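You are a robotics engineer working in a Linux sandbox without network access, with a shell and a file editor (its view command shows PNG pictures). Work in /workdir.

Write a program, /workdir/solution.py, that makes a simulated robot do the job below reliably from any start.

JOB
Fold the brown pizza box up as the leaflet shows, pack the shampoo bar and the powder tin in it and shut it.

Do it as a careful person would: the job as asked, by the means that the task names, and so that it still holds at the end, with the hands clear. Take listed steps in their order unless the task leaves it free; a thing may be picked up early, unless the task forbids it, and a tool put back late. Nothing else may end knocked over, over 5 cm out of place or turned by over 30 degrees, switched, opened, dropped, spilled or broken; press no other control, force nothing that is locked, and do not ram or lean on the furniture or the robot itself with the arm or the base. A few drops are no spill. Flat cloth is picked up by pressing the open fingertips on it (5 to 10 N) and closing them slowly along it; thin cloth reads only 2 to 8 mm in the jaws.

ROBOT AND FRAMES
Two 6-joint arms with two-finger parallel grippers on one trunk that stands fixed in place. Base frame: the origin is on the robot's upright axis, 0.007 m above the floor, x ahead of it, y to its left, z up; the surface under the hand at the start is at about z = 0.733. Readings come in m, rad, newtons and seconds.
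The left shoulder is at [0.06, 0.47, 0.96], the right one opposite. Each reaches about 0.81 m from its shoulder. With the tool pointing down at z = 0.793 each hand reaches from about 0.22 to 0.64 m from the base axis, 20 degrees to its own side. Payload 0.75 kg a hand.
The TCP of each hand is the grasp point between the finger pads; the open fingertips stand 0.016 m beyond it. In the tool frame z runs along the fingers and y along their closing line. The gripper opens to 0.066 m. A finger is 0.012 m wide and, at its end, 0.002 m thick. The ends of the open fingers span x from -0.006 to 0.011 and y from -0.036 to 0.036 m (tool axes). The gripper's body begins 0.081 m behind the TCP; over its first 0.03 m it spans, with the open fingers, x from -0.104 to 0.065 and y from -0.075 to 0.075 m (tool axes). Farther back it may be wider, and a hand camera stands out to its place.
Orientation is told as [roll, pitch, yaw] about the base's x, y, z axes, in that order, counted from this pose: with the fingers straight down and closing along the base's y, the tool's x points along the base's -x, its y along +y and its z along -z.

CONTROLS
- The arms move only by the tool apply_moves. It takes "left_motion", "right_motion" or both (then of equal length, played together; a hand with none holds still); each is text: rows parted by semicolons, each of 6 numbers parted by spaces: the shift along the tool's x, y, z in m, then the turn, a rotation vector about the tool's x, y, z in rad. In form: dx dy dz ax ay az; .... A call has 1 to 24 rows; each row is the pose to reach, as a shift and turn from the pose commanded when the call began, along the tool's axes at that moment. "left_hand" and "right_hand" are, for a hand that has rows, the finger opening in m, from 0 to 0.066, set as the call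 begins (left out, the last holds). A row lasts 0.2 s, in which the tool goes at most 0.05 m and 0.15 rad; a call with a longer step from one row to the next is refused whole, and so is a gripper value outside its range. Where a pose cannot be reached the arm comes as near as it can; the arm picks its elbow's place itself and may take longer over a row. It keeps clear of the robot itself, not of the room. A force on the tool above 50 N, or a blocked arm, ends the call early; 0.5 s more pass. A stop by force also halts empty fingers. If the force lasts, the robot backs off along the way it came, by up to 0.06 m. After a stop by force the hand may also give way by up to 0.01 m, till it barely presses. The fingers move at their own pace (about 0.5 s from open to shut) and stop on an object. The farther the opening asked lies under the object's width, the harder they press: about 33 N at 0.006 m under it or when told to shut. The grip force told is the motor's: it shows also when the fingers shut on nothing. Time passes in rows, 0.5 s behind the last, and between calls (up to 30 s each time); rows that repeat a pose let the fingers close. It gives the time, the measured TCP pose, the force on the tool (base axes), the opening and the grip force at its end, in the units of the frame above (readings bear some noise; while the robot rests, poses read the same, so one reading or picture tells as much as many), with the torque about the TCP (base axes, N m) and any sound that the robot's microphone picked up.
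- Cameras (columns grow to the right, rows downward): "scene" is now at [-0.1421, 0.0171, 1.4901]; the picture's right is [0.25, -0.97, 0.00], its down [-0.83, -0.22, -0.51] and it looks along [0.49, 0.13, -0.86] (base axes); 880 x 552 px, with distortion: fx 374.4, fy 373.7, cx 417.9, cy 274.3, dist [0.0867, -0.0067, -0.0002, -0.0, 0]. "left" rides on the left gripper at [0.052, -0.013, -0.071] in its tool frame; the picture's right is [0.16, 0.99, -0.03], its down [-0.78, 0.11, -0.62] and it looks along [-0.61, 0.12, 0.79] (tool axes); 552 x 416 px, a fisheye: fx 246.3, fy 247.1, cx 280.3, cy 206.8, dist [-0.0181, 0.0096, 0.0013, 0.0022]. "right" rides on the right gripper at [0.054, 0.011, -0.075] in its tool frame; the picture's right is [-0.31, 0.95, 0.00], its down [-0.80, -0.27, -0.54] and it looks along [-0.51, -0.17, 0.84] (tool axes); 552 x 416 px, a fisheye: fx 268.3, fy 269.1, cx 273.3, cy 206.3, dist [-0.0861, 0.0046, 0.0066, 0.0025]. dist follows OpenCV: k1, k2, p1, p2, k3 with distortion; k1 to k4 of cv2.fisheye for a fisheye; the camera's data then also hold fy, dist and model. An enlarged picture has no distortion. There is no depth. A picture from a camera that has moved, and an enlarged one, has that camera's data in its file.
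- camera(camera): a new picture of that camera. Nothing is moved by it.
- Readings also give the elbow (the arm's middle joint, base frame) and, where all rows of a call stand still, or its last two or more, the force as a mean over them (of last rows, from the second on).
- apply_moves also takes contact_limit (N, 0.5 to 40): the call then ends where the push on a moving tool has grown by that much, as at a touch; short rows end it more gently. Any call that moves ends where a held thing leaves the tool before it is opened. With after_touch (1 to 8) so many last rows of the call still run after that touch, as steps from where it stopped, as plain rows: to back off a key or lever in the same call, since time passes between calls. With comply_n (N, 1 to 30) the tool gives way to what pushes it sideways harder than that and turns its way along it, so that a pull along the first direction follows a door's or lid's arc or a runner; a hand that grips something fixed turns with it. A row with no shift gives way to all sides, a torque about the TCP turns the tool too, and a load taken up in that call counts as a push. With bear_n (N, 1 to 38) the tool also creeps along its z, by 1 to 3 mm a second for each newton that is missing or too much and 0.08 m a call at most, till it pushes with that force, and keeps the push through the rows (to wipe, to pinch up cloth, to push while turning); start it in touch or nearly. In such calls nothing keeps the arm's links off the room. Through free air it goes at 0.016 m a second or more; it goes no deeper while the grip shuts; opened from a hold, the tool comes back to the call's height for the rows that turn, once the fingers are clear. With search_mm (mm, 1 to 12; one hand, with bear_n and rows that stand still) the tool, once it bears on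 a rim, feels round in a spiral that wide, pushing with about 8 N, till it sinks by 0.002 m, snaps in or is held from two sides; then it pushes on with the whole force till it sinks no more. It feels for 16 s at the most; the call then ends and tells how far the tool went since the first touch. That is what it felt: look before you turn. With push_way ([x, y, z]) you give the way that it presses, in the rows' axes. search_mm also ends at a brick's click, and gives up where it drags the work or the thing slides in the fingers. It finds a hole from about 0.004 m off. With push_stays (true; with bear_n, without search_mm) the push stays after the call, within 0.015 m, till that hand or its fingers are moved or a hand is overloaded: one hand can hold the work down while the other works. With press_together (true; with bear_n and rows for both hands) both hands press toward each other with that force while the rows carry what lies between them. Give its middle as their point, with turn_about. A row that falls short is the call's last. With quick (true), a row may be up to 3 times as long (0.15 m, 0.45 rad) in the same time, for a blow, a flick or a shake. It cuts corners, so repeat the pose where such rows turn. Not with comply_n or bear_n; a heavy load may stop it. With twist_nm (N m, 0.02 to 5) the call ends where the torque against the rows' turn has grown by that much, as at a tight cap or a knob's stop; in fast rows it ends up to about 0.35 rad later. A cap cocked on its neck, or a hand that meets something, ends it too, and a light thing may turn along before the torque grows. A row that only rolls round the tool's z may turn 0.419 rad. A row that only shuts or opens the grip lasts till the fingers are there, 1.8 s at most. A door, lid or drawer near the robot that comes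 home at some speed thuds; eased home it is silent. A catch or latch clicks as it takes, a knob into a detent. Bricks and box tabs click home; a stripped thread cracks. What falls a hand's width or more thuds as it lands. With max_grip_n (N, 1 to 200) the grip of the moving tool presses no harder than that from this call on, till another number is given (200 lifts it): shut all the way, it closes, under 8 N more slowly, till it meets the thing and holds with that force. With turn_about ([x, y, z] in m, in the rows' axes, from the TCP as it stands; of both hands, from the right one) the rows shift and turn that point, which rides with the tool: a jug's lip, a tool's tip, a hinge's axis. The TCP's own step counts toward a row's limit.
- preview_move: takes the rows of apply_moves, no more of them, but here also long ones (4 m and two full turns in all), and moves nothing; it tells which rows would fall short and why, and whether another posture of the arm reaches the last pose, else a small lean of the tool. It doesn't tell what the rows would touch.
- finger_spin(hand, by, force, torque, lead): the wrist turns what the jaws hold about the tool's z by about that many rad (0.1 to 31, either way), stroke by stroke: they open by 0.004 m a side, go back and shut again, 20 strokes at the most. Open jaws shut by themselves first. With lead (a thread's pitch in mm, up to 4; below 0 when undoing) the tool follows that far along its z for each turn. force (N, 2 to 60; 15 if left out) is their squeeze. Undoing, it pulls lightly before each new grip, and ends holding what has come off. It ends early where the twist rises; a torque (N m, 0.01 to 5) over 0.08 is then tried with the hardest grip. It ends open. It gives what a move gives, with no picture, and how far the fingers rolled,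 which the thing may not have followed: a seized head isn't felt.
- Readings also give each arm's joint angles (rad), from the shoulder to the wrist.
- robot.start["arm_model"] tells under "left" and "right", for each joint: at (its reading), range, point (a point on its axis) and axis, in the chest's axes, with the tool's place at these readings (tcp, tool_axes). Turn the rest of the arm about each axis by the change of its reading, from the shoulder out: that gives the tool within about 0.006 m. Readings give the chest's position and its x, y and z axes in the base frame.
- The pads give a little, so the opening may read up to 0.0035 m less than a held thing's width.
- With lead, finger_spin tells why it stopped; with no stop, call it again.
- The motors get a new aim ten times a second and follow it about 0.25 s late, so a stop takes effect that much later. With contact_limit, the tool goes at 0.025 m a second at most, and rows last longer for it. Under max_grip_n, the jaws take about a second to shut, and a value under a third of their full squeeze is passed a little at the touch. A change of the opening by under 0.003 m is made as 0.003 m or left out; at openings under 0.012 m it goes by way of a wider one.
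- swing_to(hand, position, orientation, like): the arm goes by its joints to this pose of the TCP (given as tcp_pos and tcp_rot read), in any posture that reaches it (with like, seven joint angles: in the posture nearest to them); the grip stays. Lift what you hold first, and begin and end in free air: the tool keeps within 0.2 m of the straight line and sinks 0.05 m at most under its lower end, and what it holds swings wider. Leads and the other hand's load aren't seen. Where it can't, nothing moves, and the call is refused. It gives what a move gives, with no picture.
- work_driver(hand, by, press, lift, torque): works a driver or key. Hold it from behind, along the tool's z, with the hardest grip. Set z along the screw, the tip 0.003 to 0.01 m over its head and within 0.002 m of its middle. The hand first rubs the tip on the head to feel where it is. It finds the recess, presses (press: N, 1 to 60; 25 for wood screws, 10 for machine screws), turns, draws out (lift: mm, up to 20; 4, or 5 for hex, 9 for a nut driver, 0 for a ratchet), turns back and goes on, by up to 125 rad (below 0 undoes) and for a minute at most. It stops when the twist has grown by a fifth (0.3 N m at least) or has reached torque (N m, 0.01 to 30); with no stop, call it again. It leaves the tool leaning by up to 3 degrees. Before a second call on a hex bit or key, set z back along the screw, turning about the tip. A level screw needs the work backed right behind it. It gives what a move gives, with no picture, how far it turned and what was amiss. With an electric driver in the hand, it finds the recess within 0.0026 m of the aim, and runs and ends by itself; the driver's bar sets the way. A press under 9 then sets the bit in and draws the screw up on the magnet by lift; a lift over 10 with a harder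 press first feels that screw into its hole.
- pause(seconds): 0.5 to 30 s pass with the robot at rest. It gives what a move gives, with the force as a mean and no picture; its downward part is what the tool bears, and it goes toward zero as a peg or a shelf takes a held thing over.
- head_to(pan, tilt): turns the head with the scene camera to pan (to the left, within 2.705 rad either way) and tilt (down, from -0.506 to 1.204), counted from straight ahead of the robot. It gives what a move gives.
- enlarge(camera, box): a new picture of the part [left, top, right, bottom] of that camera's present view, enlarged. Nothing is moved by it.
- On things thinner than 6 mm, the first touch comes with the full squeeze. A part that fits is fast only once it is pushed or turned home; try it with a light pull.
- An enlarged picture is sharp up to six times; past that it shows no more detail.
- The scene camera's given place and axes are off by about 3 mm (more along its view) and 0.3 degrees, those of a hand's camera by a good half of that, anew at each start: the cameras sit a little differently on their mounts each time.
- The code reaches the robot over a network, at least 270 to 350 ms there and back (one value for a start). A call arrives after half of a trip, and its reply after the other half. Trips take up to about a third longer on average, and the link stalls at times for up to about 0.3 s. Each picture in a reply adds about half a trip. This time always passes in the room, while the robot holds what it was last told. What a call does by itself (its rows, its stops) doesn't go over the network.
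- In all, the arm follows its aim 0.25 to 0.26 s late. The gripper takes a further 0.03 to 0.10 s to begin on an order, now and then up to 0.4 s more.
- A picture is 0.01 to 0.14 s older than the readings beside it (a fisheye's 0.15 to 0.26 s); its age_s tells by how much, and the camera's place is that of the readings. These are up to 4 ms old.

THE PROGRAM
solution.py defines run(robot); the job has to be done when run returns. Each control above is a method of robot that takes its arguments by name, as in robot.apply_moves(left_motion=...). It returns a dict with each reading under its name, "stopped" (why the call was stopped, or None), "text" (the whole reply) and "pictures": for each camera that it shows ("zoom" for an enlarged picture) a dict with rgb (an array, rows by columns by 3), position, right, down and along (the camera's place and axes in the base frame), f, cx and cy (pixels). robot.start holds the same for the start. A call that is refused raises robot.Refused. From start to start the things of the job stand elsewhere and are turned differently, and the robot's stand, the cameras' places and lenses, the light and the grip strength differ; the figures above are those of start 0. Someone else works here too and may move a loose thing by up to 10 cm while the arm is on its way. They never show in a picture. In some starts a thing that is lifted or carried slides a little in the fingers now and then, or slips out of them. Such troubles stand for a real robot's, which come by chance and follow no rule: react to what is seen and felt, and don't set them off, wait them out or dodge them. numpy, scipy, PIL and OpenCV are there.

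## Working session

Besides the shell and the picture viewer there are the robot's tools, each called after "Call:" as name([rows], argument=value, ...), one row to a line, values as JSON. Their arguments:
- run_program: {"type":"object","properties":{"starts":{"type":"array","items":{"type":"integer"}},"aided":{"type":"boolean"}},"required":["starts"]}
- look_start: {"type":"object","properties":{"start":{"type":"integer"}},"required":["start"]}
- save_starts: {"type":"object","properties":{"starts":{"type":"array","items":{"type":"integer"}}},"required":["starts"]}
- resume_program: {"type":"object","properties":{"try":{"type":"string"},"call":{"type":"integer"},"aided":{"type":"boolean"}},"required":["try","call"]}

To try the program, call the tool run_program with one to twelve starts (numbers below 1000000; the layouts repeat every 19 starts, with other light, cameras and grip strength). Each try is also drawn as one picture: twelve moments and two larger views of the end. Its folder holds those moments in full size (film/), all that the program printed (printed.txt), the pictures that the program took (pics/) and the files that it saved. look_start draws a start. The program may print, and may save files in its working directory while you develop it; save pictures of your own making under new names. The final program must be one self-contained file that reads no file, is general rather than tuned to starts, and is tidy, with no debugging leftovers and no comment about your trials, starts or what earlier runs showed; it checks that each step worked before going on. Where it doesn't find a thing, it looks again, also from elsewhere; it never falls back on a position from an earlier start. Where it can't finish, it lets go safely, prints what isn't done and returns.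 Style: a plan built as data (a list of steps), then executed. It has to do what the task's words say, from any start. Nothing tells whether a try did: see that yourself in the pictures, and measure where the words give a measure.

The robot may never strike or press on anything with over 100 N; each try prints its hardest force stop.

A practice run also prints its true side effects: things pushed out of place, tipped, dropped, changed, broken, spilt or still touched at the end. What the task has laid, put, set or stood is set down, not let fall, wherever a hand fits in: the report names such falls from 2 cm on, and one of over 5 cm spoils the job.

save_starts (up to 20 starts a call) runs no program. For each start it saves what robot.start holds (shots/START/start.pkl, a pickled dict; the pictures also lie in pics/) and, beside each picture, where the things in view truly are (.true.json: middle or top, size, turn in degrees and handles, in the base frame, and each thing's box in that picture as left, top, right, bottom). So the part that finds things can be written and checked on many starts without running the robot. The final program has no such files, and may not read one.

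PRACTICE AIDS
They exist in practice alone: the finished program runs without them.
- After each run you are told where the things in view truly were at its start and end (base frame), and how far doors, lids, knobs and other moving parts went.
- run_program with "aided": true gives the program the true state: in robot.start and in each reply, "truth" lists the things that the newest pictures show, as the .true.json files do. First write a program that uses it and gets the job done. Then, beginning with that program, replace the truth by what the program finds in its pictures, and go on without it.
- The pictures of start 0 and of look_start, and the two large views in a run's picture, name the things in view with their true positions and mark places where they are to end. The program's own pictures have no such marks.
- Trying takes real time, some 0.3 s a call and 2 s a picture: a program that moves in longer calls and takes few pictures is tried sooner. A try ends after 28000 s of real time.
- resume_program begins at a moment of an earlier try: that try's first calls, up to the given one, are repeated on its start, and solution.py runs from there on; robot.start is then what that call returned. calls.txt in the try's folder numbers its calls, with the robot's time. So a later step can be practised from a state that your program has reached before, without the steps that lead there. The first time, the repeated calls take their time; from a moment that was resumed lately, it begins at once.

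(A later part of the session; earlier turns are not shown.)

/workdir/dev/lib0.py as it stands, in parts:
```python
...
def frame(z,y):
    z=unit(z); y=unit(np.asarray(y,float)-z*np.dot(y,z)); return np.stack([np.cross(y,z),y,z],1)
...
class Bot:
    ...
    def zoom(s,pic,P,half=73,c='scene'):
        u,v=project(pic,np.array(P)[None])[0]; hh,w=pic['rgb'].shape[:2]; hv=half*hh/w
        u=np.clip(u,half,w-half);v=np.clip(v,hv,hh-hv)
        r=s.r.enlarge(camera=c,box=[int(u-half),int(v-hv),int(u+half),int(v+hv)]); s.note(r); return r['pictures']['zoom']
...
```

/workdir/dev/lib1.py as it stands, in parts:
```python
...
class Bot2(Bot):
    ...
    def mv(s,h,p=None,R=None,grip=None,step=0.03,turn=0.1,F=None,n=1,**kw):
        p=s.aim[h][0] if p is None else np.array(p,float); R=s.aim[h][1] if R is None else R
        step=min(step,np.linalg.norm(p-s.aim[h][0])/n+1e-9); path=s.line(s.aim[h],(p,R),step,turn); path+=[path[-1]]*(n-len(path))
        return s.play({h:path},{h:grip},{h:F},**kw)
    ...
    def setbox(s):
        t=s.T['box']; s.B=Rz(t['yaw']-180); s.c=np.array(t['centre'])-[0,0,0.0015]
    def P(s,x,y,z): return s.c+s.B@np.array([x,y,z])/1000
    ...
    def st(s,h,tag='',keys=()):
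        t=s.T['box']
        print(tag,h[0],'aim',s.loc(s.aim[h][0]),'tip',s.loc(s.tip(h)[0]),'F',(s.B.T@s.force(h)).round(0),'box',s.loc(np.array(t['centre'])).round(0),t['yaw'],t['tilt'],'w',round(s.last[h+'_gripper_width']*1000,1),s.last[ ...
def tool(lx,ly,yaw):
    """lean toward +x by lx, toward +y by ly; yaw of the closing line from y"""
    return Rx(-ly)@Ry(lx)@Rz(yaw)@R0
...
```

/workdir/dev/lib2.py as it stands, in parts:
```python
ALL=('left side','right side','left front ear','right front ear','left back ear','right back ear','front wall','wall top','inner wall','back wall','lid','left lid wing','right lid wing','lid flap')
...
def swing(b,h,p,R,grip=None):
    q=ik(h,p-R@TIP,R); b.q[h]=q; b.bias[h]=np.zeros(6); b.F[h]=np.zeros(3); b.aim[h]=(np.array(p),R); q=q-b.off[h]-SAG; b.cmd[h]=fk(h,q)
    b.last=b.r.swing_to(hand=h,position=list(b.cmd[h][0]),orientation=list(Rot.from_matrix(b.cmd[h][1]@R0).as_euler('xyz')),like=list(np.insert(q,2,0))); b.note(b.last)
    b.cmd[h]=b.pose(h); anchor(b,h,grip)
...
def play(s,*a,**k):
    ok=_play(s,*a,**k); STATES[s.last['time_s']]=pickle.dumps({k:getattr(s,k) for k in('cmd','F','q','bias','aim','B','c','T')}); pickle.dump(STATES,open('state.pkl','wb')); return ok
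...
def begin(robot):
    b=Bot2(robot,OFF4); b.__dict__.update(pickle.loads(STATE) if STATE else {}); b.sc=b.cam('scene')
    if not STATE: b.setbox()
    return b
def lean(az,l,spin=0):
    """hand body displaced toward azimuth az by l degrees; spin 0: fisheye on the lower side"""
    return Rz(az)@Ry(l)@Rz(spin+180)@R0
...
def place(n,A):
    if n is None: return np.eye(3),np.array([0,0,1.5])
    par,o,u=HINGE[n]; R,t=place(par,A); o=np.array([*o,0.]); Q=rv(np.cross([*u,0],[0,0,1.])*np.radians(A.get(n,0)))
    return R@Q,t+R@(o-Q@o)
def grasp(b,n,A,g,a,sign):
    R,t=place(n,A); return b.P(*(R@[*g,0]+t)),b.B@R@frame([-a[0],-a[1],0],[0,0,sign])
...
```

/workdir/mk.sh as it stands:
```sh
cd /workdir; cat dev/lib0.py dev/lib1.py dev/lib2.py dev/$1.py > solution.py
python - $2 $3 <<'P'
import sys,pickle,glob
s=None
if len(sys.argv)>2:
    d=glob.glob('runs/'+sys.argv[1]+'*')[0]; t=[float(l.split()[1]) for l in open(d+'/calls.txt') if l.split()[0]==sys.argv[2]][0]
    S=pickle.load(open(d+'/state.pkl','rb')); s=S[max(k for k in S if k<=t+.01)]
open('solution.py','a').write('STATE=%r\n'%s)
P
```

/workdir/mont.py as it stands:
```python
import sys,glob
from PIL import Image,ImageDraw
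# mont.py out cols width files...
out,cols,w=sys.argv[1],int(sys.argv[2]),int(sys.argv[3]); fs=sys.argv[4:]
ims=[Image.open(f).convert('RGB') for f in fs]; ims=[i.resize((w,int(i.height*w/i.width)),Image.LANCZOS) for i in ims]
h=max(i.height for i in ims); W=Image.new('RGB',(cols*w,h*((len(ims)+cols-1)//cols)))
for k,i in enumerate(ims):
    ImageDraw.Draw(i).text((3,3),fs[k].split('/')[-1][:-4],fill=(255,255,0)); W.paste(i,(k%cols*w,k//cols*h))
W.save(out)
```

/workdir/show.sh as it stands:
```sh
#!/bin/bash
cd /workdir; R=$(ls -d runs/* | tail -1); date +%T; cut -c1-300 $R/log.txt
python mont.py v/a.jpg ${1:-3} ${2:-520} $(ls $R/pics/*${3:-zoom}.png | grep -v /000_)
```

Call:
resume_program(try="029_start4", call=333, aided=true)

```text
start 4: the program crashed; ended at 853 s after 45 calls; force stops 0; side effects: trial box lid is still touched; picture: runs/030_start4/film.png
truly, at the start (base frame, m): brown pizza box middle [0.344, -0.149, 0.746], turned 175.0 degrees; shampoo bar middle [0.433, 0.139, 0.759], turned 73.0 degrees; brown pizza box inside top [0.344, -0.151, 0.748], turned 175.0 degrees; powder tin middle [0.422, 0.228, 0.759], turned 35.0 degrees; brown pizza box right side middle [0.239, -0.14, 0.746], turned to -0.0 degrees (shut 90.0, open 0.0); brown pizza box front wall middle [0.353, -0.049, 0.746], turned to -0.0 degrees (shut 90.0, open 0.0); brown pizza box inner wall middle [0.358, 0.005, 0.746], turned to 0.0 degrees (shut 90.0, open 0.0); brown pizza box back wall middle [0.335, -0.25, 0.746], turned to -0.0 degrees (shut 90.0, open 0.0); brown pizza box right front ear middle [0.248, -0.038, 0.746], turned to -0.0 degrees (shut 90.0, open 0.0); brown pizza box wall top middle [0.356, -0.022, 0.746], turned to -0.0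 degrees (shut 90.0, open 0.0); brown pizza box left side middle [0.449, -0.159, 0.746], turned to -0.0 degrees (shut 90.0, open 0.0); brown pizza box right back ear middle [0.23, -0.24, 0.746], turned to 0.0 degrees (shut 90.0, open 0.0); brown pizza box left front ear middle [0.458, -0.057, 0.746], turned to -0.0 degrees (shut 90.0, open 0.0); brown pizza box left back ear middle [0.44, -0.259, 0.746], turned to 0.0 degrees (shut 90.0, open 0.0); goods tray middle [0.444, 0.186, 0.751], turned 0.0 degrees; brown pizza box lid middle [0.326, -0.345, 0.746], turned to 0.0 degrees (shut 90.0, open 0.0)
truly, at the end (base frame, m): brown pizza box middle [0.349, -0.019, 0.746], turned -169.0 degrees; shampoo bar middle [0.389, -0.038, 0.758], turned 96.0 degrees; powder tin middle [0.32, -0.012, 0.758], turned 45.0 degrees; brown pizza box left lid wing middle [0.447, -0.072, 0.868], turned to 59.5 degrees (shut 90.0, open 0.0); brown pizza box right lid wing middle [0.278, -0.106, 0.868], turned to 58.3 degrees (shut 90.0, open 0.0); brown pizza box lid middle [0.366, -0.104, 0.865], turned to 12.6 degrees (shut 90.0, open 0.0); brown pizza box lid flap middle [0.363, -0.09, 0.949], turned to 48.8 degrees (shut 90.0, open 0.0); brown pizza box right side middle [0.269, -0.034, 0.771], turned to 88.9 degrees (shut 90.0, open 0.0); brown pizza box left back ear middle [0.417, -0.081, 0.771], turned to 88.5 degrees (shut 90.0, open 0.0); brown pizza box right back ear middle [0.309, -0.102, 0.771], turned to 88.5 degrees (shut 90.0, open 0.0); brown pizza box back wall middle [0.365, -0.099, 0.77], turned to 77.3 degrees (shut 90.0, open 0.0); brown pizza box wall top middle [0.335, 0.053, 0.795], turned to 82.0 degrees (shut 90.0, open 0.0); brown pizza box left side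 middle [0.43, -0.003, 0.771], turned to 88.8 degrees (shut 90.0, open 0.0); brown pizza box inner wall middle [0.336, 0.05, 0.772], turned to 97.1 degrees (shut 90.0, open 0.0); brown pizza box front wall middle [0.335, 0.057, 0.771], turned to 89.4 degrees (shut 90.0, open 0.0); brown pizza box left front ear middle [0.387, 0.063, 0.771], turned to 89.6 degrees (shut 90.0, open 0.0)
truly, parts that move: brown pizza box right side turns from 90 (shut) to 0 (open) degrees: -0 at the start, -0 to 90.7 on the way, 88.9 at the end; brown pizza box front wall turns from 90 (shut) to 0 (open) degrees: -0 at the start, -0 to 89.5 on the way, 89.4 at the end; brown pizza box inner wall turns from 90 (shut) to 0 (open) degrees: 0 at the start, 0 to 97.1 on the way, 97.1 at the end; brown pizza box back wall turns from 90 (shut) to 0 (open) degrees: -0 at the start, -0 to 90.5 on the way, 77.3 at the end; brown pizza box right front ear turns from 90 (shut) to 0 (open) degrees: -0 at the start, -0 to -0 on the way, -0 at the end; brown pizza box wall top turns from 90 (shut) to 0 (open) degrees: -0 at the start, -0 to 82 on the way, 82 at the end; brown pizza box left side turns from 90 (shut) to 0 (open) degrees: -0 at the start, -0 to 88.9 on the way, 88.8 at the end; brown pizza box right back ear turns from 90 (shut) to 0 (open) degrees: 0 at the start, 0 to 90 on the way, 88.5 at the end
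Traceback (most recent call last):
  File "solution.py", line 331, in run
    b.play({l:[wing(118,50+50*x) for x in np.linspace(0,1,10)],h:[fork(118,50-12*x,12+26*x) for x in np.linspace(0,1,10)]},{h:.038},{l:b.B@[2,0,0],h:b.B@[-2,0,0]}); b.st(l,'squeeze',K); b.st(h)
    ~~~~~~^^^^^^^^^^^^^^^^^^^^^^^^^^^^^^^^^^^^^^^^^^^^^^^^^^^^^^^^^^^^^^^^^^^^^^^^^^^^^^^^^^^^^^^^^^^^^^^^^^^^^^^^^^^^^^^^^^^^^^^^^^^^^^^^^^^^^^^^^^^^^^^^^^^^^^^^^
  File "solution.py", line 290, in play
    ok=_play(s,*a,**k); STATES[s.last['time_s']]=pickle.dumps({k:getattr(s,k) for k in('cmd','F','q','bias','aim','B','c','T')}); pickle.dump(STATES,open('state.pkl','wb')); return ok
  File "solution.py", line 97, in play
    if q is None: raise RuntimeError(f'unreachable {h} {p}')
                  ^^^^^^^^^^^^^^^^^^^^^^^^^^^^^^^^^^^^^^^^^^
RuntimeError: unreachable right [ 0.4126 -0.0263  0.8884]
```

```bash
cd /workdir && ./show.sh 2 600
```

```text
09:49:23
anchor r 774.2 [ 1.4 -1.8 -0.6]
anchor l 783.0 [ 0.5 -0.5 -1.4]
got l aim [ 80.  211.   80.5] tip [ 79.1 210.3  78.6] F [ 0.  0. -6.] box [0. 0. 2.] 180.0 0 w 51.2 13.0 []
put l aim [ 32. -18.  10.] tip [ 31.  -19.2  10.3] F [-2.  2.  1.] box [4. 0. 2.] 179.0 0 w 58.0 0.1 []
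anchor l 802.4 [-0.3  1.9  5.6]
got l aim [ 59.8 301.1  80.5] tip [ 59.7 300.7  78.3] F [-1.  0. -5.] box [0. 0. 2.] 179.0 0 w 50.3 13.1 []
put l aim [-30.  14.  10.] tip [-31.2  15.3   8.6] F [-2.  2. -1.] box [-4. -0.  2.] 180.0 0 w 58.3 0.0 []
anchor l 822.0 [-3.1 -1.2  8. ]
held l aim [-81.5  35.   32. ] tip [-85.4  33.2  32.2] F [-1. -1. 10.] box [-3.  0.  2.] -180.0 0 w 2.1 23.5 [35.9, -0.4, 59.5, 58.3, 49.5]
anchor r 828.9 [-2.4  2.4 -4.7]
60 r aim [  70.  -161.9  136. ] tip [  67.7 -165.6  136.9] F [-1. -1. -4.] box [0. 0. 2.] 180.0 0 w 50.3 0.1 [58.5, 2.2, 59.5, 58.3, 49.5]
90 r aim [ 69.9 -81.  160.6] tip [ 68.8 -85.8 158.3] F [-5. -4.  1.] box [0. 0. 2.] 180.0 0 w 50.3 0.1 [84.1, 6.2, 59.5, 58.3, 49.5]
118 r aim [ 69.5 -24.7 146.8] tip [ 73.3 -34.9 144.3] F [-5. -7.  2.] box [1. 1. 2.] -180.0 0 w 50.4 0.3 [90.5, 22.4, 59.5, 58.3, 48.9]
off l aim [-81.5  35.   70. ] tip [-81.6  32.2  73.9] F [ 4. -6. -4.] box [-1. 53.  2.] -169.0 0 w 30.1 0.0 [77.4, 12.6, 59.5, 58.3, 48.8]
anchor l 851.1 [-3.7 -2.1 -1.3]
near l aim [-96.9 -17.9 120.3] tip [-98.1 -18.5 120.2] F [-1.  8.  1.] box [0. 0. 2.] -169.0 0 w 0.0 17.4 [77.3, 12.6, 59.5, 58.3, 48.8]
```

View /workdir/v/a.jpg

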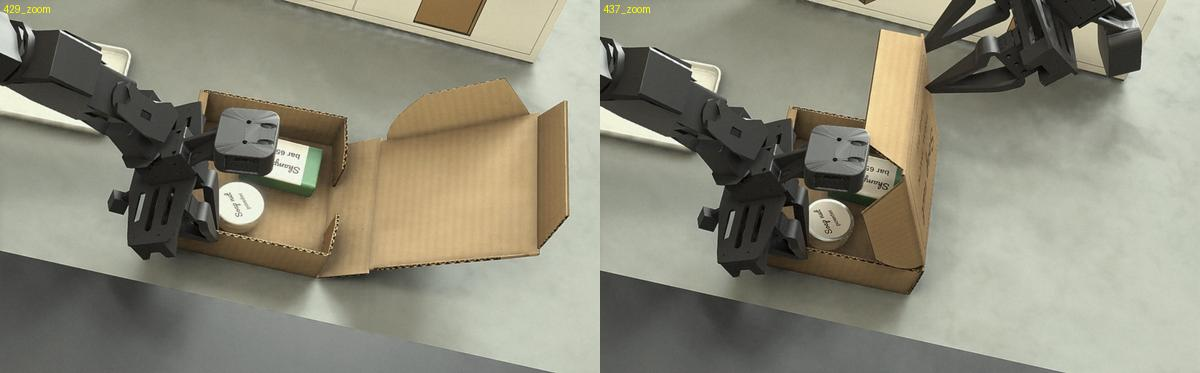

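```bash
cd /workdir && cat dev/cal0.py dev/cal1.py; grep -n swing runs/030_start4/calls.txt | tail -4
```

```text
import sys; sys.path.insert(0,'dev')
from lib0 import *
from scipy.optimize import least_squares
from scipy.ndimage import map_coordinates
half=[[(0,-177),(27.5,-177),(29,-180),(61,-180),(62,-177),(76,-177),(78.5,-131.4),(78.5,-124.6),(83,-124.6),(83,-82)],
 [(84.8,-78),(84.8,-132.3),(118.5,-132.3),(128,-112.5),(128,-74)],[(129.6,-73.3),(129.6,73.3)],[(128,74),(128,108),(118.5,128),(84.8,128),(84.8,78)],
 [(81.5,78),(81.5,124.6)],[(79,131),(88,133),(97,140),(106,151),(117.5,174),(117.5,245),(79,260)],[(72.5,268),(61,306.5),(0,306.5)],
 [(26.5,-67.4),(63.5,-67.4),(63.5,-72.2),(26.5,-72.2),(26.5,-67.4)]]
P=[];N=[];ID=[];segs=[]
for l in half:
    for a,b in zip(l,l[1:]):
        a,b=np.array(a),np.array(b);L=np.linalg.norm(b-a);t=(b-a)/L;n=np.array([t[1],-t[0]])
        if L<4.5: continue
        segs.append((a,b))
        for s in np.linspace(2,L-2,max(1,int(L/2.5))):
            for m in (1,-1): P.append([m*(a+t*s)[0],(a+t*s)[1],1.5]);N.append([m*n[0],n[1],0]);ID.append(len(segs)-1)
P=np.array(P)/1000;N=np.array(N);ID=np.array(ID)
def finger(w,s):
    return np.array([[x+2.5,s*(w*500+y),z] for z,hx,y0,y1 in ((16,6,0,2),(-37,24,3,23),(-55,29,5,27),(-81,22,6,27)) for x in(-hx,hx) for y in(y0,y1)])/1000
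def cam(m,p,R): m=dict(m);m['position']=p;m['right'],m['down'],m['along']=R.T;return m
def campose(m): return m['position'],np.stack([m['right'],m['down'],m['along']],1)
def fit(m,Pw,Nw,mask,name=None):
    rgb=m['rgb'].astype('f');c=cv2.GaussianBlur(rgb[...,0]-rgb[...,2],(0,0),.7)
    p0,Q0=campose(m);x=np.zeros(6)
    pr=lambda x,X:project(cam(m,p0+x[:3],rv(x[3:])@Q0),X)
    for rad in (25,25,15,15,8,5,3,3):
        u=pr(x,Pw);t=pr(x,Pw+np.cross([0,0,1.],Nw)*1e-4)-u;n=np.stack([-t[:,1],t[:,0]],1);n/=np.linalg.norm(n,axis=1)[:,None]
        n*=np.sign(np.sum(n*(pr(x,Pw+Nw*1e-4)-u),1))[:,None]
        s=np.arange(-rad,rad+.01,.25);S=u[:,None]+s[None,:,None]*n[:,None]
        f=lambda im,S:map_coordinates(im,[S[...,1],S[...,0]],order=1)
        g=(f(c,S-n[:,None])-f(c,S+n[:,None]))*(f(mask,S)>.99)
        k=g.argmax(1);ok=(g.max(1)>12)&(f(mask,u)>.99)&(k>0)&(k<len(s)-1);E=u+s[k,None]*n
        r=least_squares(lambda x:np.r_[np.sum((pr(x,Pw[ok])-E[ok])*n[ok],1),x[:3]*rad*20],x,loss='cauchy',f_scale=rad/6,x_scale=.01);x=r.x
    res=r.fun[:-3]
    if name:
        im=cv2.resize(m['rgb'][...,::-1],None,fx=2,fy=2)
        for a in pr(x,Pw)[ok]: cv2.circle(im,tuple(((a+.5)*2-.5).round().astype(int)),1,(255,0,0),-1)
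        cv2.imwrite(name,im)
    return p0+x[:3],rv(x[3:])@Q0,ok,E,n,np.median(abs(res))
if __name__=='__main__':
    log,z,T=pickle.load(open(sys.argv[1]+'/log.pkl','rb'))
    c=np.array(T['box']['centre']);d=np.array(T['lid']['centre'])-T['inner wall']['centre'];B=rz(np.arctan2(d[1],d[0])-np.pi/2)
    out=[]
    for i,e in enumerate(log):
        m=e['pic'];h=e['h'];r=e['r']
        if m is None: continue
        p=np.array(r[h+'_tcp_pos']);R=Rot.from_euler('xyz',r[h+'_tcp_rot']).as_matrix()@R0
        mask=np.ones(m['rgb'].shape[:2],'f')
        for s in(1,-1):
            V=finger(.066,s);V=np.concatenate([V*a+V.mean(0)*0+np.roll(V,4,0)*(1-a) for a in(0,.3,.6)])
            cv2.fillConvexPoly(mask,cv2.convexHull(project(m,V@R.T+p).astype('i')),0)
        mask[cv2.blur(m['rgb'].max(2),(9,9))<15]=0
        mask=cv2.erode(mask,np.ones((13,13)))
        pc,Q,ok,E,n,res=fit(m,P@B.T+c,N@B.T,mask,f'v/c{len(out)}.png')
        p0,Q0=campose(m);D=Q@Q0.T;tip=p+R[:,2]*.016;tt=pc+D@(tip-p0)
        q=ik(h,p,R)
        print(h,ok.sum(),res.round(2),'tip',((tt-tip)*1000).round(1),'rot(arm frame)',np.degrees(rz(SG[h]*q[0]).T@rlog(D)).round(1),q.round(2))
        out.append(dict(h=h,p=p,R=R,q=q,m={k:v for k,v in m.items() if k!='rgb'},pc=pc,Q=Q,ok=ok,E=E,n=n,res=res,qc=ik(h,*e['cmd']),qprev=ik(h,*log[i-2]['cmd'])))
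    pickle.dump((out,c,B),open(sys.argv[1]+'/fit.pkl','wb'))
import sys; sys.path.insert(0,'dev')
from cal0 import *
out,c,B=pickle.load(open(sys.argv[1]+'/fit.pkl','rb'))
def grav(h,q):
    s=SG[h]; A=rz(s*q[0]); e=SH[h]+L1*(A@ry(q[1]+A1))[:,2]; Bm=A@ry(q[1]+q[2]); w=e+L2*Bm[:,2]
    C=Bm@rz(s*q[3]); R=C@ry(q[4])@rz(s*q[5])
    ax=np.array([s*A[:,2],A[:,1],A[:,1],s*Bm[:,2],C[:,1],s*R[:,2]]); at=np.array([SH[h],SH[h],e,w,w,w])
    t=np.zeros(6)
    for n,m,x in ((2,.8,SH[h]*.3+e*.7),(3,.75,e*.3+w*.7),(6,.75,w+.08*R[:,2]-.01*R[:,0])):
        t[:n]+=(np.cross(ax,x-at)@[0,0,-9.8*m])[:n]
    return t
for h in H:
    D=[e for e in out if e['h']==h]
    for name,act in (('off',[0]),('off+cam',[0,1]),('off+cam+base',[0,1,2]),('off+cam+grav',[0,1,3]),('off+cam+back',[0,1,4]),('off+cam+scale',[0,1,5]),('off+cam+grav+tanh',[0,1,3,6]),('off+cam+tanh',[0,1,6]),('off+cam+grav+back',[0,1,3,4]),('all',[0,1,2,3,4,6])):
        def res(y):
            x=np.zeros((7,6));x[act]=y.reshape(-1,6);o=[]
            for e in D:
                p0,Q0=campose(e['m']);t=e['R'].T@(p0-e['p'])+x[1,:3];Qt=rv(x[1,3:])@e['R'].T@Q0
                g=grav(h,e['q'])
                p,R=fk(h,e['q']+x[0]+x[3]*g+x[4]*np.sign(e['qc']-e['qprev'])+x[5]*e['q']+x[6]*np.tanh(g/.05))
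                p=rv(x[2,3:])@(p-c)+c+x[2,:3];R=rv(x[2,3:])@R
                tip=Q0.T@(e['p']+.016*e['R'][:,2]-p0)
                o.append(np.r_[(p+R@(t+Qt@tip)-e['pc']-e['Q']@tip)*1000,np.degrees(rlog(R@Qt@e['Q'].T))*3])
            return np.r_[np.ravel(o),y*10,x[1]*100]
        r=least_squares(res,np.zeros(6*len(act)));f=r.fun[:6*len(D)].reshape(-1,6)
        print(h,name,(f.std(0)/[1,1,1,3,3,3]).round(2))
        if name in('off+cam','off+cam+grav','off+cam+grav+tanh','all'): print((r.x.reshape(-1,6)*1000).round(1))
350:350 800.5 s swing_to
360:360 820.1 s swing_to
365:365 827.1 s swing_to
376:376 849.2 s swing_to
```

```bash
cd /workdir && cat > dev/e24.py <<'E'
def run(robot):
    b=begin(robot); P=b.P; h='right'; l='left'; b.setbox(); K=ALL[9:]
    at=lambda z,y=66:(P(0,y,z),b.B@tool(0,50,-90))
    swing(b,l,*at(80),grip=.066); b.mv(l,*at(51),step=.01); b.mv(l,F=(0,0,-12),n=4); b.st(l,'held',K)
    b.c[:2]=.37,-.13; b.mv(l,*at(51),step=.008); b.mv(l,F=(0,0,-18),n=3); b.st(l,'moved',K); b.setbox()
    def lidf(t):
        bw=min(t,90); R,o=place('lid',{'back wall':bw,'lid':t-bw}); return b.B@R,P(*o)
    def fork(t,w,tau,x=45):
        R,o=lidf(t); g=np.interp(t,[0,60,118,150],[70,70,22,-10]); Q=lidf(max(t,60))[0]
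        y=np.array([np.cos(np.radians(tau)),0,np.sin(np.radians(tau))]); a=np.cos(np.radians(g))*np.array([y[2],0,-y[0]])+[0,-np.sin(np.radians(g)),0]
        return o+R@[0,-.2677,0]+Q@(np.array([x,np.interp(t,[60,130],[32,55]),-1.5-5.5*abs(np.sin(np.radians(g)))])+y*w/2)/1000,Q@frame(-a,y)
    p,R=fork(20,50,0); swing(b,h,p+[0,-.04,.05],R,grip=.05); b.mv(h,p+[0,-.04,0]); b.mv(h,p)
    for t0,t1 in((20,90),(90,118),(118,136)):
        b.play({h:[fork(t,50,np.interp(t,[60,118],[0,12])) for t in np.linspace(t0,t1,14)]}); b.st(h,t1,K)
    b.mv(h,F=(0,0,-4),n=3); b.st(h,'press',K)
    b.zoom(b.sc,P(0,-50,80),120)
    b.mv(l,F=(0,0,0),n=3); b.mv(l,*at(62)); b.mv(l,*at(70,110)); b.st(l,'off',K); b.setbox()
    def wing(t,w):
        R,o=lidf(t); w=np.radians(w); return o+R@np.array([-77-22*np.cos(w)-3,-213,22*np.sin(w)])/1000,lean(150,45)
    p,R=wing(134,60); b.mv(l,P(-130,100,100),grip=0.); swing(b,l,p+[-.035,0,0],R); b.mv(l,p+[-.004,0,0],n=3); b.st(l,'near',K)
    for x0 in(0,.5):
        X=np.linspace(x0,x0+.5,6)
        b.play({l:[wing(134-11*min(1,1.5*x),55+45*x) for x in X],h:[fork(134-11*min(1,1.5*x),50-12*x,12+26*x) for x in X]},{h:.044-.012*x0},{l:b.B@[2,0,0],h:b.B@[-2,0.5,-1]}); b.st(l,'squeeze',K); b.st(h)
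    b.zoom(b.sc,P(0,-30,80),100)
    for t0,t1 in((123,130),(130,138),(138,152)):
        T=np.linspace(t0,t1,6); b.play({l:[wing(t,100) for t in T],h:[fork(t,38,38) for t in T]}); b.st(l,t1,K)
    b.zoom(b.sc,P(0,0,60),100)
    b.mv(l,b.aim[l][0]+[-.04,0,.01],F=(0,0,0)); b.st(l,'off',K)
E
./mk.sh e24 030 359 && C=.37,-.13,0 python dev/dry.py
```

```text
dry ok
```

Call:
resume_program(try="030_start4", call=359, aided=true)

```text
start 4: the program ran to its end; ended at 876 s after 31 calls; force stops 0; side effects: trial box lid is still touched; picture: runs/031_start4/film.png
truly, at the start (base frame, m): brown pizza box middle [0.344, -0.149, 0.746], turned 175.0 degrees; shampoo bar middle [0.433, 0.139, 0.759], turned 73.0 degrees; brown pizza box inside top [0.344, -0.151, 0.748], turned 175.0 degrees; powder tin middle [0.422, 0.228, 0.759], turned 35.0 degrees; brown pizza box right side middle [0.239, -0.14, 0.746], turned to -0.0 degrees (shut 90.0, open 0.0); brown pizza box front wall middle [0.353, -0.049, 0.746], turned to -0.0 degrees (shut 90.0, open 0.0); brown pizza box inner wall middle [0.358, 0.005, 0.746], turned to 0.0 degrees (shut 90.0, open 0.0); brown pizza box back wall middle [0.335, -0.25, 0.746], turned to -0.0 degrees (shut 90.0, open 0.0); brown pizza box right front ear middle [0.248, -0.038, 0.746], turned to -0.0 degrees (shut 90.0, open 0.0); brown pizza box wall top middle [0.356, -0.022, 0.746], turned to -0.0 degrees (shut 90.0, open 0.0); brown pizza box left side middle [0.449, -0.159, 0.746], turned to -0.0 degrees (shut 90.0, open 0.0); brown pizza box right back ear middle [0.23, -0.24, 0.746], turned to 0.0 degrees (shut 90.0, open 0.0); brown pizza box left front ear middle [0.458, -0.057, 0.746], turned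 to -0.0 degrees (shut 90.0, open 0.0); brown pizza box left back ear middle [0.44, -0.259, 0.746], turned to 0.0 degrees (shut 90.0, open 0.0); goods tray middle [0.444, 0.186, 0.751], turned 0.0 degrees; brown pizza box lid middle [0.326, -0.345, 0.746], turned to 0.0 degrees (shut 90.0, open 0.0)
truly, at the end (base frame, m): brown pizza box middle [0.388, -0.071, 0.746], turned 177.0 degrees; brown pizza box inside top [0.388, -0.072, 0.748], turned 177.0 degrees; brown pizza box left lid wing middle [0.482, -0.08, 0.818], turned to 18.7 degrees (shut 90.0, open 0.0); brown pizza box right lid wing middle [0.294, -0.071, 0.818], turned to 18.6 degrees (shut 90.0, open 0.0); brown pizza box lid middle [0.388, -0.081, 0.823], turned to 66.4 degrees (shut 90.0, open 0.0); brown pizza box left side middle [0.47, -0.075, 0.771], turned to 89.1 degrees (shut 90.0, open 0.0); brown pizza box back wall middle [0.385, -0.147, 0.771], turned to 90.5 degrees (shut 90.0, open 0.0); brown pizza box right side middle [0.307, -0.067, 0.771], turned to 89.1 degrees (shut 90.0, open 0.0); brown pizza box lid flap middle [0.392, 0.002, 0.842], turned to 49.5 degrees (shut 90.0, open 0.0); brown pizza box wall top middle [0.392, 0.003, 0.794], turned to 90.0 degrees (shut 90.0, open 0.0); brown pizza box inner wall middle [0.392, -0.001, 0.771], turned to 89.2 degrees (shut 90.0, open 0.0); brown pizza box front wall middle [0.392, 0.006, 0.771], turned to 89.4 degrees (shut 90.0, open 0.0); leaflet middle [0.714, -0.154, 0.878], turned -95.0 degrees; goods tray middle [0.444, 0.186, 0.751], turned 0.0 degrees
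truly, parts that move: brown pizza box right side turns from 90 (shut) to 0 (open) degrees: -0 at the start, -0 to 90.6 on the way, 89.1 at the end; brown pizza box front wall turns from 90 (shut) to 0 (open) degrees: -0 at the start, -0 to 90.6 on the way, 89.4 at the end; brown pizza box inner wall turns from 90 (shut) to 0 (open) degrees: 0 at the start, 0 to 97.1 on the way, 89.2 at the end; brown pizza box back wall turns from 90 (shut) to 0 (open) degrees: -0 at the start, -0 to 90.6 on the way, 90.5 at the end; brown pizza box right front ear turns from 90 (shut) to 0 (open) degrees: -0 at the start, -0 to 90.5 on the way, 89.6 at the end; brown pizza box wall top turns from 90 (shut) to 0 (open) degrees: -0 at the start, -0 to 90 on the way, 90 at the end; brown pizza box left side turns from 90 (shut) to 0 (open) degrees: -0 at the start, -0 to 89.3 on the way, 89.1 at the end; brown pizza box right back ear turns from 90 (shut) to 0 (open) degrees: 0 at the start, 0 to 91.2 on the way, 90 at the end
```

```bash
cd /workdir && ./show.sh 2 600
```

```text
09:53:13
anchor l 823.3 [2.7 3.2 6.9]
held l aim [ 0. 66. 51.] tip [ 2.4 64.1 53.4] F [ 2. -0. 18.] box [1. 2. 2.] 180.0 0 w 66.0 0.1 [35.7, -0.4, 59.5, 58.3, 49.5]
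moved l aim [ 0. 66. 51.] tip [ 7.7 68.5 51.5] F [-2.  4. 21.] box [5. 9. 2.] 180.0 0 w 65.8 0.0 [35.7, -0.4, 59.5, 58.3, 49.5]
anchor r 833.9 [ 2.3 -0.9 -2.9]
90 r aim [ 69.9 -79.3 150.7] tip [ 67.9 -80.7 148.3] F [-6. -3.  0.] box [0. 0. 2.] 180.0 0 w 50.3 0.0 [86.4, 6.2, 59.5, 58.3, 49.5]
118 r aim [ 69.5 -31.9 130. ] tip [ 70.6 -35.3 128.5] F [-7. -4.  2.] box [0. 0. 2.] 180.0 0 w 50.4 0.2 [90.5, 27.1, 59.5, 58.3, 49.5]
136 r aim [ 69.5 -10.9 108.3] tip [ 71.  -14.  107.5] F [-8. -6.  3.] box [0. 0. 2.] 180.0 0 w 50.5 1.0 [90.5, 44.7, 56.8, 56.7, 49.5]
press r aim [ 69.5 -10.9 108.3] tip [ 70.6 -14.  104.6] F [ 2. -1.  6.] box [0. 0. 2.] 180.0 0 w 50.4 0.5 [90.5, 46.0, 54.0, 54.0, 49.5]
off l aim [  0. 110.  70.] tip [  0.8 108.4  71.3] F [ 5. -7. -4.] box [0. 0. 2.] 180.0 0 w 66.0 0.0 [90.5, 46.6, 52.4, 52.4, 49.5]
anchor l 861.2 [-4.7 -4.4  0.9]
near l aim [-95.   -1.5  99.9] tip [-94.5  -0.4  98.4] F [-2.  9.  1.] box [0. 0. 2.] 180.0 0 w 0.0 16.9 [90.5, 46.8, 52.0, 51.9, 49.5]
squeeze l aim [-84.8  -7.5 108.7] tip [-72.7  -1.9 107.7] F [-2.  9.  2.] box [ 5. 30.  2.] 177.0 0 w 0.0 16.4 [90.0, 39.0, 53.4, 55.6, 49.5]
 r aim [ 64.9 -19.1 118.4] tip [ 58.1 -16.7 113.5] F [-8. -4.  1.] box [ 5. 30.  2.] 177.0 0 w 44.2 0.0 []
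squeeze l aim [-76.2 -10.3 111.8] tip [-60.2  -3.3 109.7] F [-2. 10.  1.] box [12. 46.  2.] 178.0 0 w 0.0 17.1 [85.6, 36.4, 53.4, 55.6, 49.5]
 r aim [ 60.  -20.2 120.6] tip [ 52.9 -15.9 116.1] F [-8. -6.  1.] box [12. 46.  2.] 178.0 0 w 38.2 0.1 []
130 l aim [-76.2  -3.2 103.3] tip [-59.7   4.5 100.9] F [  1. -12.  -3.] box [13. 46.  2.] 178.0 0 w 0.0 17.1 [90.0, 38.7, 53.4, 55.6, 49.5]
138 l aim [-76.2   3.6  92.6] tip [-59.6   9.9  92.5] F [  2. -11.  -2.] box [13. 48.  2.] 178.0 0 w 0.0 16.7 [90.5, 46.1, 53.4, 53.5, 49.5]
152 l aim [-76.2  11.6  71.9] tip [-60.4  15.   78.2] F [-0. -3.  5.] box [13. 49.  2.] 178.0 0 w 0.0 16.7 [90.6, 61.7, 25.2, 25.2, 49.5]
off l aim [-116.2   11.6   81.9] tip [-119.5   10.3   80. ] F [  2. -10.  -3.] box [13. 50.  2.] 177.0 0 w 0.0 16.5 [90.5, 66.4, 18.7, 18.6, 49.5]
```

View /workdir/v/a.jpg

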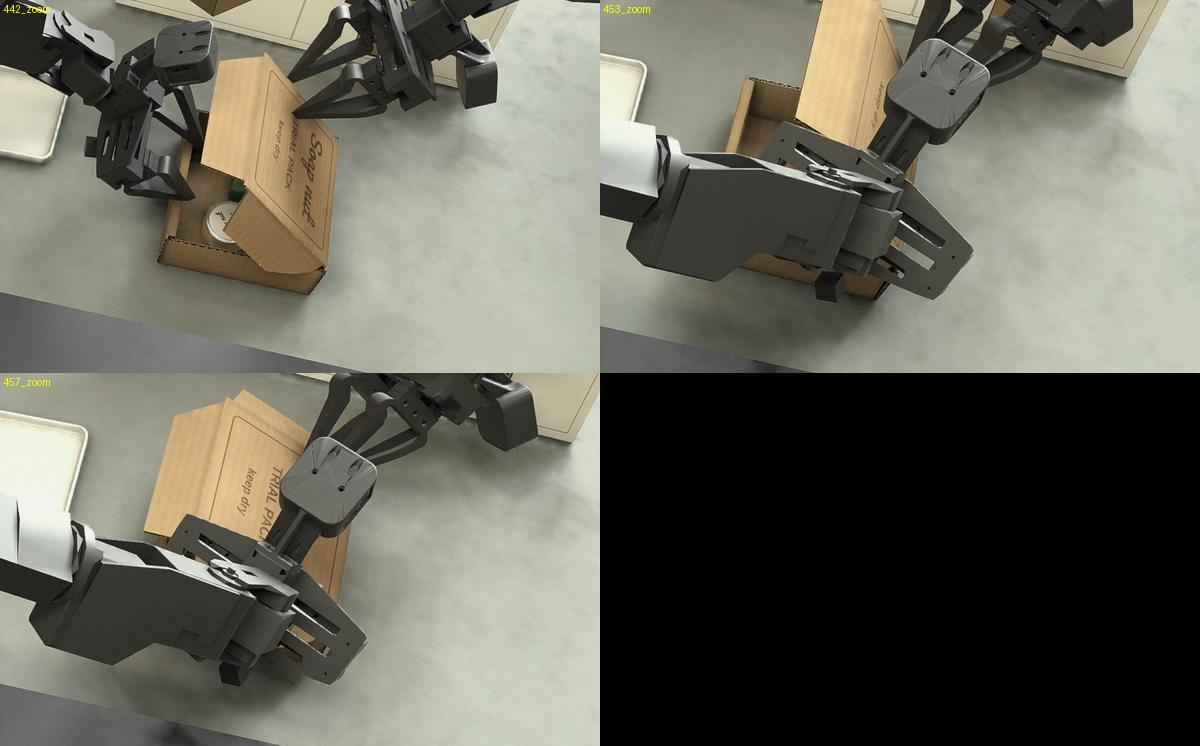

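```bash
cd /workdir && grep -n swing runs/031_start4/calls.txt | tail -1; cat > dev/e25.py <<'E'
def run(robot):
    b=begin(robot); P=b.P; h='right'; l='left'; b.setbox(); K=ALL[9:]
    def lidf(t):
        bw=min(t,90); R,o=place('lid',{'back wall':bw,'lid':t-bw}); return b.B@R,P(*o)
    def fork(t,w,tau,x=45):
        R,o=lidf(t); g=np.interp(t,[0,60,118,150],[70,70,22,-10]); Q=lidf(max(t,60))[0]
        y=np.array([np.cos(np.radians(tau)),0,np.sin(np.radians(tau))]); a=np.cos(np.radians(g))*np.array([y[2],0,-y[0]])+[0,-np.sin(np.radians(g)),0]
        return o+R@[0,-.2677,0]+Q@(np.array([x,np.interp(t,[60,130],[32,55]),-1.5-5.5*abs(np.sin(np.radians(g)))])+y*w/2)/1000,Q@frame(-a,y)
    n='right lid wing'
    def wing(t,w,out=0):
        be=np.radians(np.interp(t,[123,143],[40,28])); a=np.array([-np.sin(be),-np.cos(be)])
        return grasp(b,n,{'back wall':90,'lid':t-90,n:w},np.array([-101,-228])+a*out,a,1)
    p,R=wing(136,54,50); b.mv(l,P(-60,140,120),grip=.03); swing(b,l,p+[0,.03,.01],R); b.mv(l,p); b.mv(l,*wing(136,54),step=.01); b.st(l,'near',K)
    b.mv(l,grip=0,n=4); b.st(l,'grip',K)
    T=np.linspace(136,123,6); b.play({l:[wing(t,56) for t in T],h:[fork(t,50,12) for t in T]},F={h:(0,0,0)}); b.st(l,'lift',K)
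    for x0 in(0,.5):
        X=np.linspace(x0,x0+.5,6)
        b.play({l:[wing(123,56+40*x) for x in X],h:[fork(123,50-12*x,12+26*x) for x in X]},{h:.044-.012*x0},{l:b.B@[1+2*x0,0,0],h:b.B@[-1-2*x0,0,0]}); b.st(l,'squeeze',K); b.st(h)
    b.zoom(b.sc,P(0,-30,80),100)
    for t0,t1 in((123,130),(130,136),(136,143)):
        T=np.linspace(t0,t1,6); b.play({l:[wing(t,96) for t in T],h:[fork(t,38,38) for t in T]}); b.st(l,t1,K)
    b.zoom(b.sc,P(0,0,60),100)
    b.mv(h,b.aim[h][0]+[.015,-.03,.03],F=(0,0,0)); b.st(h,'off',K)
E
./mk.sh e25 031 $(( $(grep swing runs/031_start4/calls.txt | tail -1 | cut -d' ' -f1) - 2 )) && python dev/dry.py
```

```text
380:380 859.4 s swing_to
call 3 left {'joint': np.float64(0.01)} [ 1.16  0.47  2.15  2.96  0.75 -2.58]
call 4 left {'joint': np.float64(0.01)} [ 1.14  0.42  2.18  2.95  0.74 -2.6 ]
call 5 left {'joint': np.float64(0.007)} [ 1.18  0.51  2.09  2.98  0.73 -2.6 ]
call 6 left {'joint': np.float64(0.005), 'plate': np.float64(0.008)} [ 1.19  0.57  1.99  3.    0.7  -2.6 ]
call 7 left {'joint': np.float64(0.005), 'plate': np.float64(0.01)} [ 1.2   0.68  1.82  3.    0.63 -2.59]
call 8 left {'joint': np.float64(0.01)} [ 1.18  0.68  1.82  2.96  0.64 -2.59]
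call 9 left {'joint': np.float64(-0.003)} [ 1.23  0.61  1.74 -3.09  0.43 -2.86]
dry ok
```

```bash
cd /workdir && ls && ls dev runs | head -100 && cat mk.sh show.sh && wc -l dev/*.py
```

```text
dev
geo.py
mk.sh
mont.py
pics
rect.py
runs
shots
show.sh
solution.py
start0
tab.py
v
dev:
cal0.py
cal1.py
dry.py
e1.py
e10.py
e11.py
e12.py
e13.py
e14.py
e15.py
e16.py
e17.py
e18.py
e19.py
e2.py
e20.py
e21.py
e22.py
e23.py
e24.py
e25.py
e3.py
e4.py
e5.py
e6.py
e7.py
e8.py
e9.py
id.py
id2.py
id3.py
lay.py
lib0.py
lib1.py
lib2.py

runs:
002_start6
003_start6
004_start4
005_start4
006_start4
007_start4
008_start4
009_start4
010_start4
011_start4
012_start4
013_start4
014_start4
015_start4
016_start4
017_start4
018_start4
019_start4
020_start4
021_start4
022_start4
023_start4
024_start4
025_start4
026_start4
027_start4
028_start4
029_start4
030_start4
031_start4
cd /workdir; cat dev/lib0.py dev/lib1.py dev/lib2.py dev/$1.py > solution.py
python - $2 $3 <<'P'
import sys,pickle,glob
s=None
if len(sys.argv)>2:
    d=glob.glob('runs/'+sys.argv[1]+'*')[0]; t=[float(l.split()[1]) for l in open(d+'/calls.txt') if l.split()[0]==sys.argv[2]][0]
    S=pickle.load(open(d+'/state.pkl','rb')); s=S[max(k for k in S if k<=t+.01)]
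open('solution.py','a').write('STATE=%r\n'%s)
P
#!/bin/bash
cd /workdir; R=$(ls -d runs/* | tail -1); date +%T; cut -c1-300 $R/log.txt
python mont.py v/a.jpg ${1:-3} ${2:-520} $(ls $R/pics/*${3:-zoom}.png | grep -v /000_)
   59 dev/cal0.py
   27 dev/cal1.py
   36 dev/dry.py
   25 dev/e1.py
   18 dev/e10.py
   14 dev/e11.py
   12 dev/e12.py
   21 dev/e13.py
    9 dev/e14.py
   14 dev/e15.py
   13 dev/e16.py
   22 dev/e17.py
   11 dev/e18.py
   21 dev/e19.py
   28 dev/e2.py
   21 dev/e20.py
   19 dev/e21.py
   18 dev/e22.py
   30 dev/e23.py
   28 dev/e24.py
   23 dev/e25.py
   22 dev/e3.py
   21 dev/e4.py
   19 dev/e5.py
   19 dev/e6.py
    8 dev/e7.py
    6 dev/e8.py
   14 dev/e9.py
    9 dev/id.py
   29 dev/id2.py
   15 dev/id3.py
   23 dev/lay.py
   78 dev/lib0.py
   46 dev/lib1.py
  182 dev/lib2.py
  960 total
```

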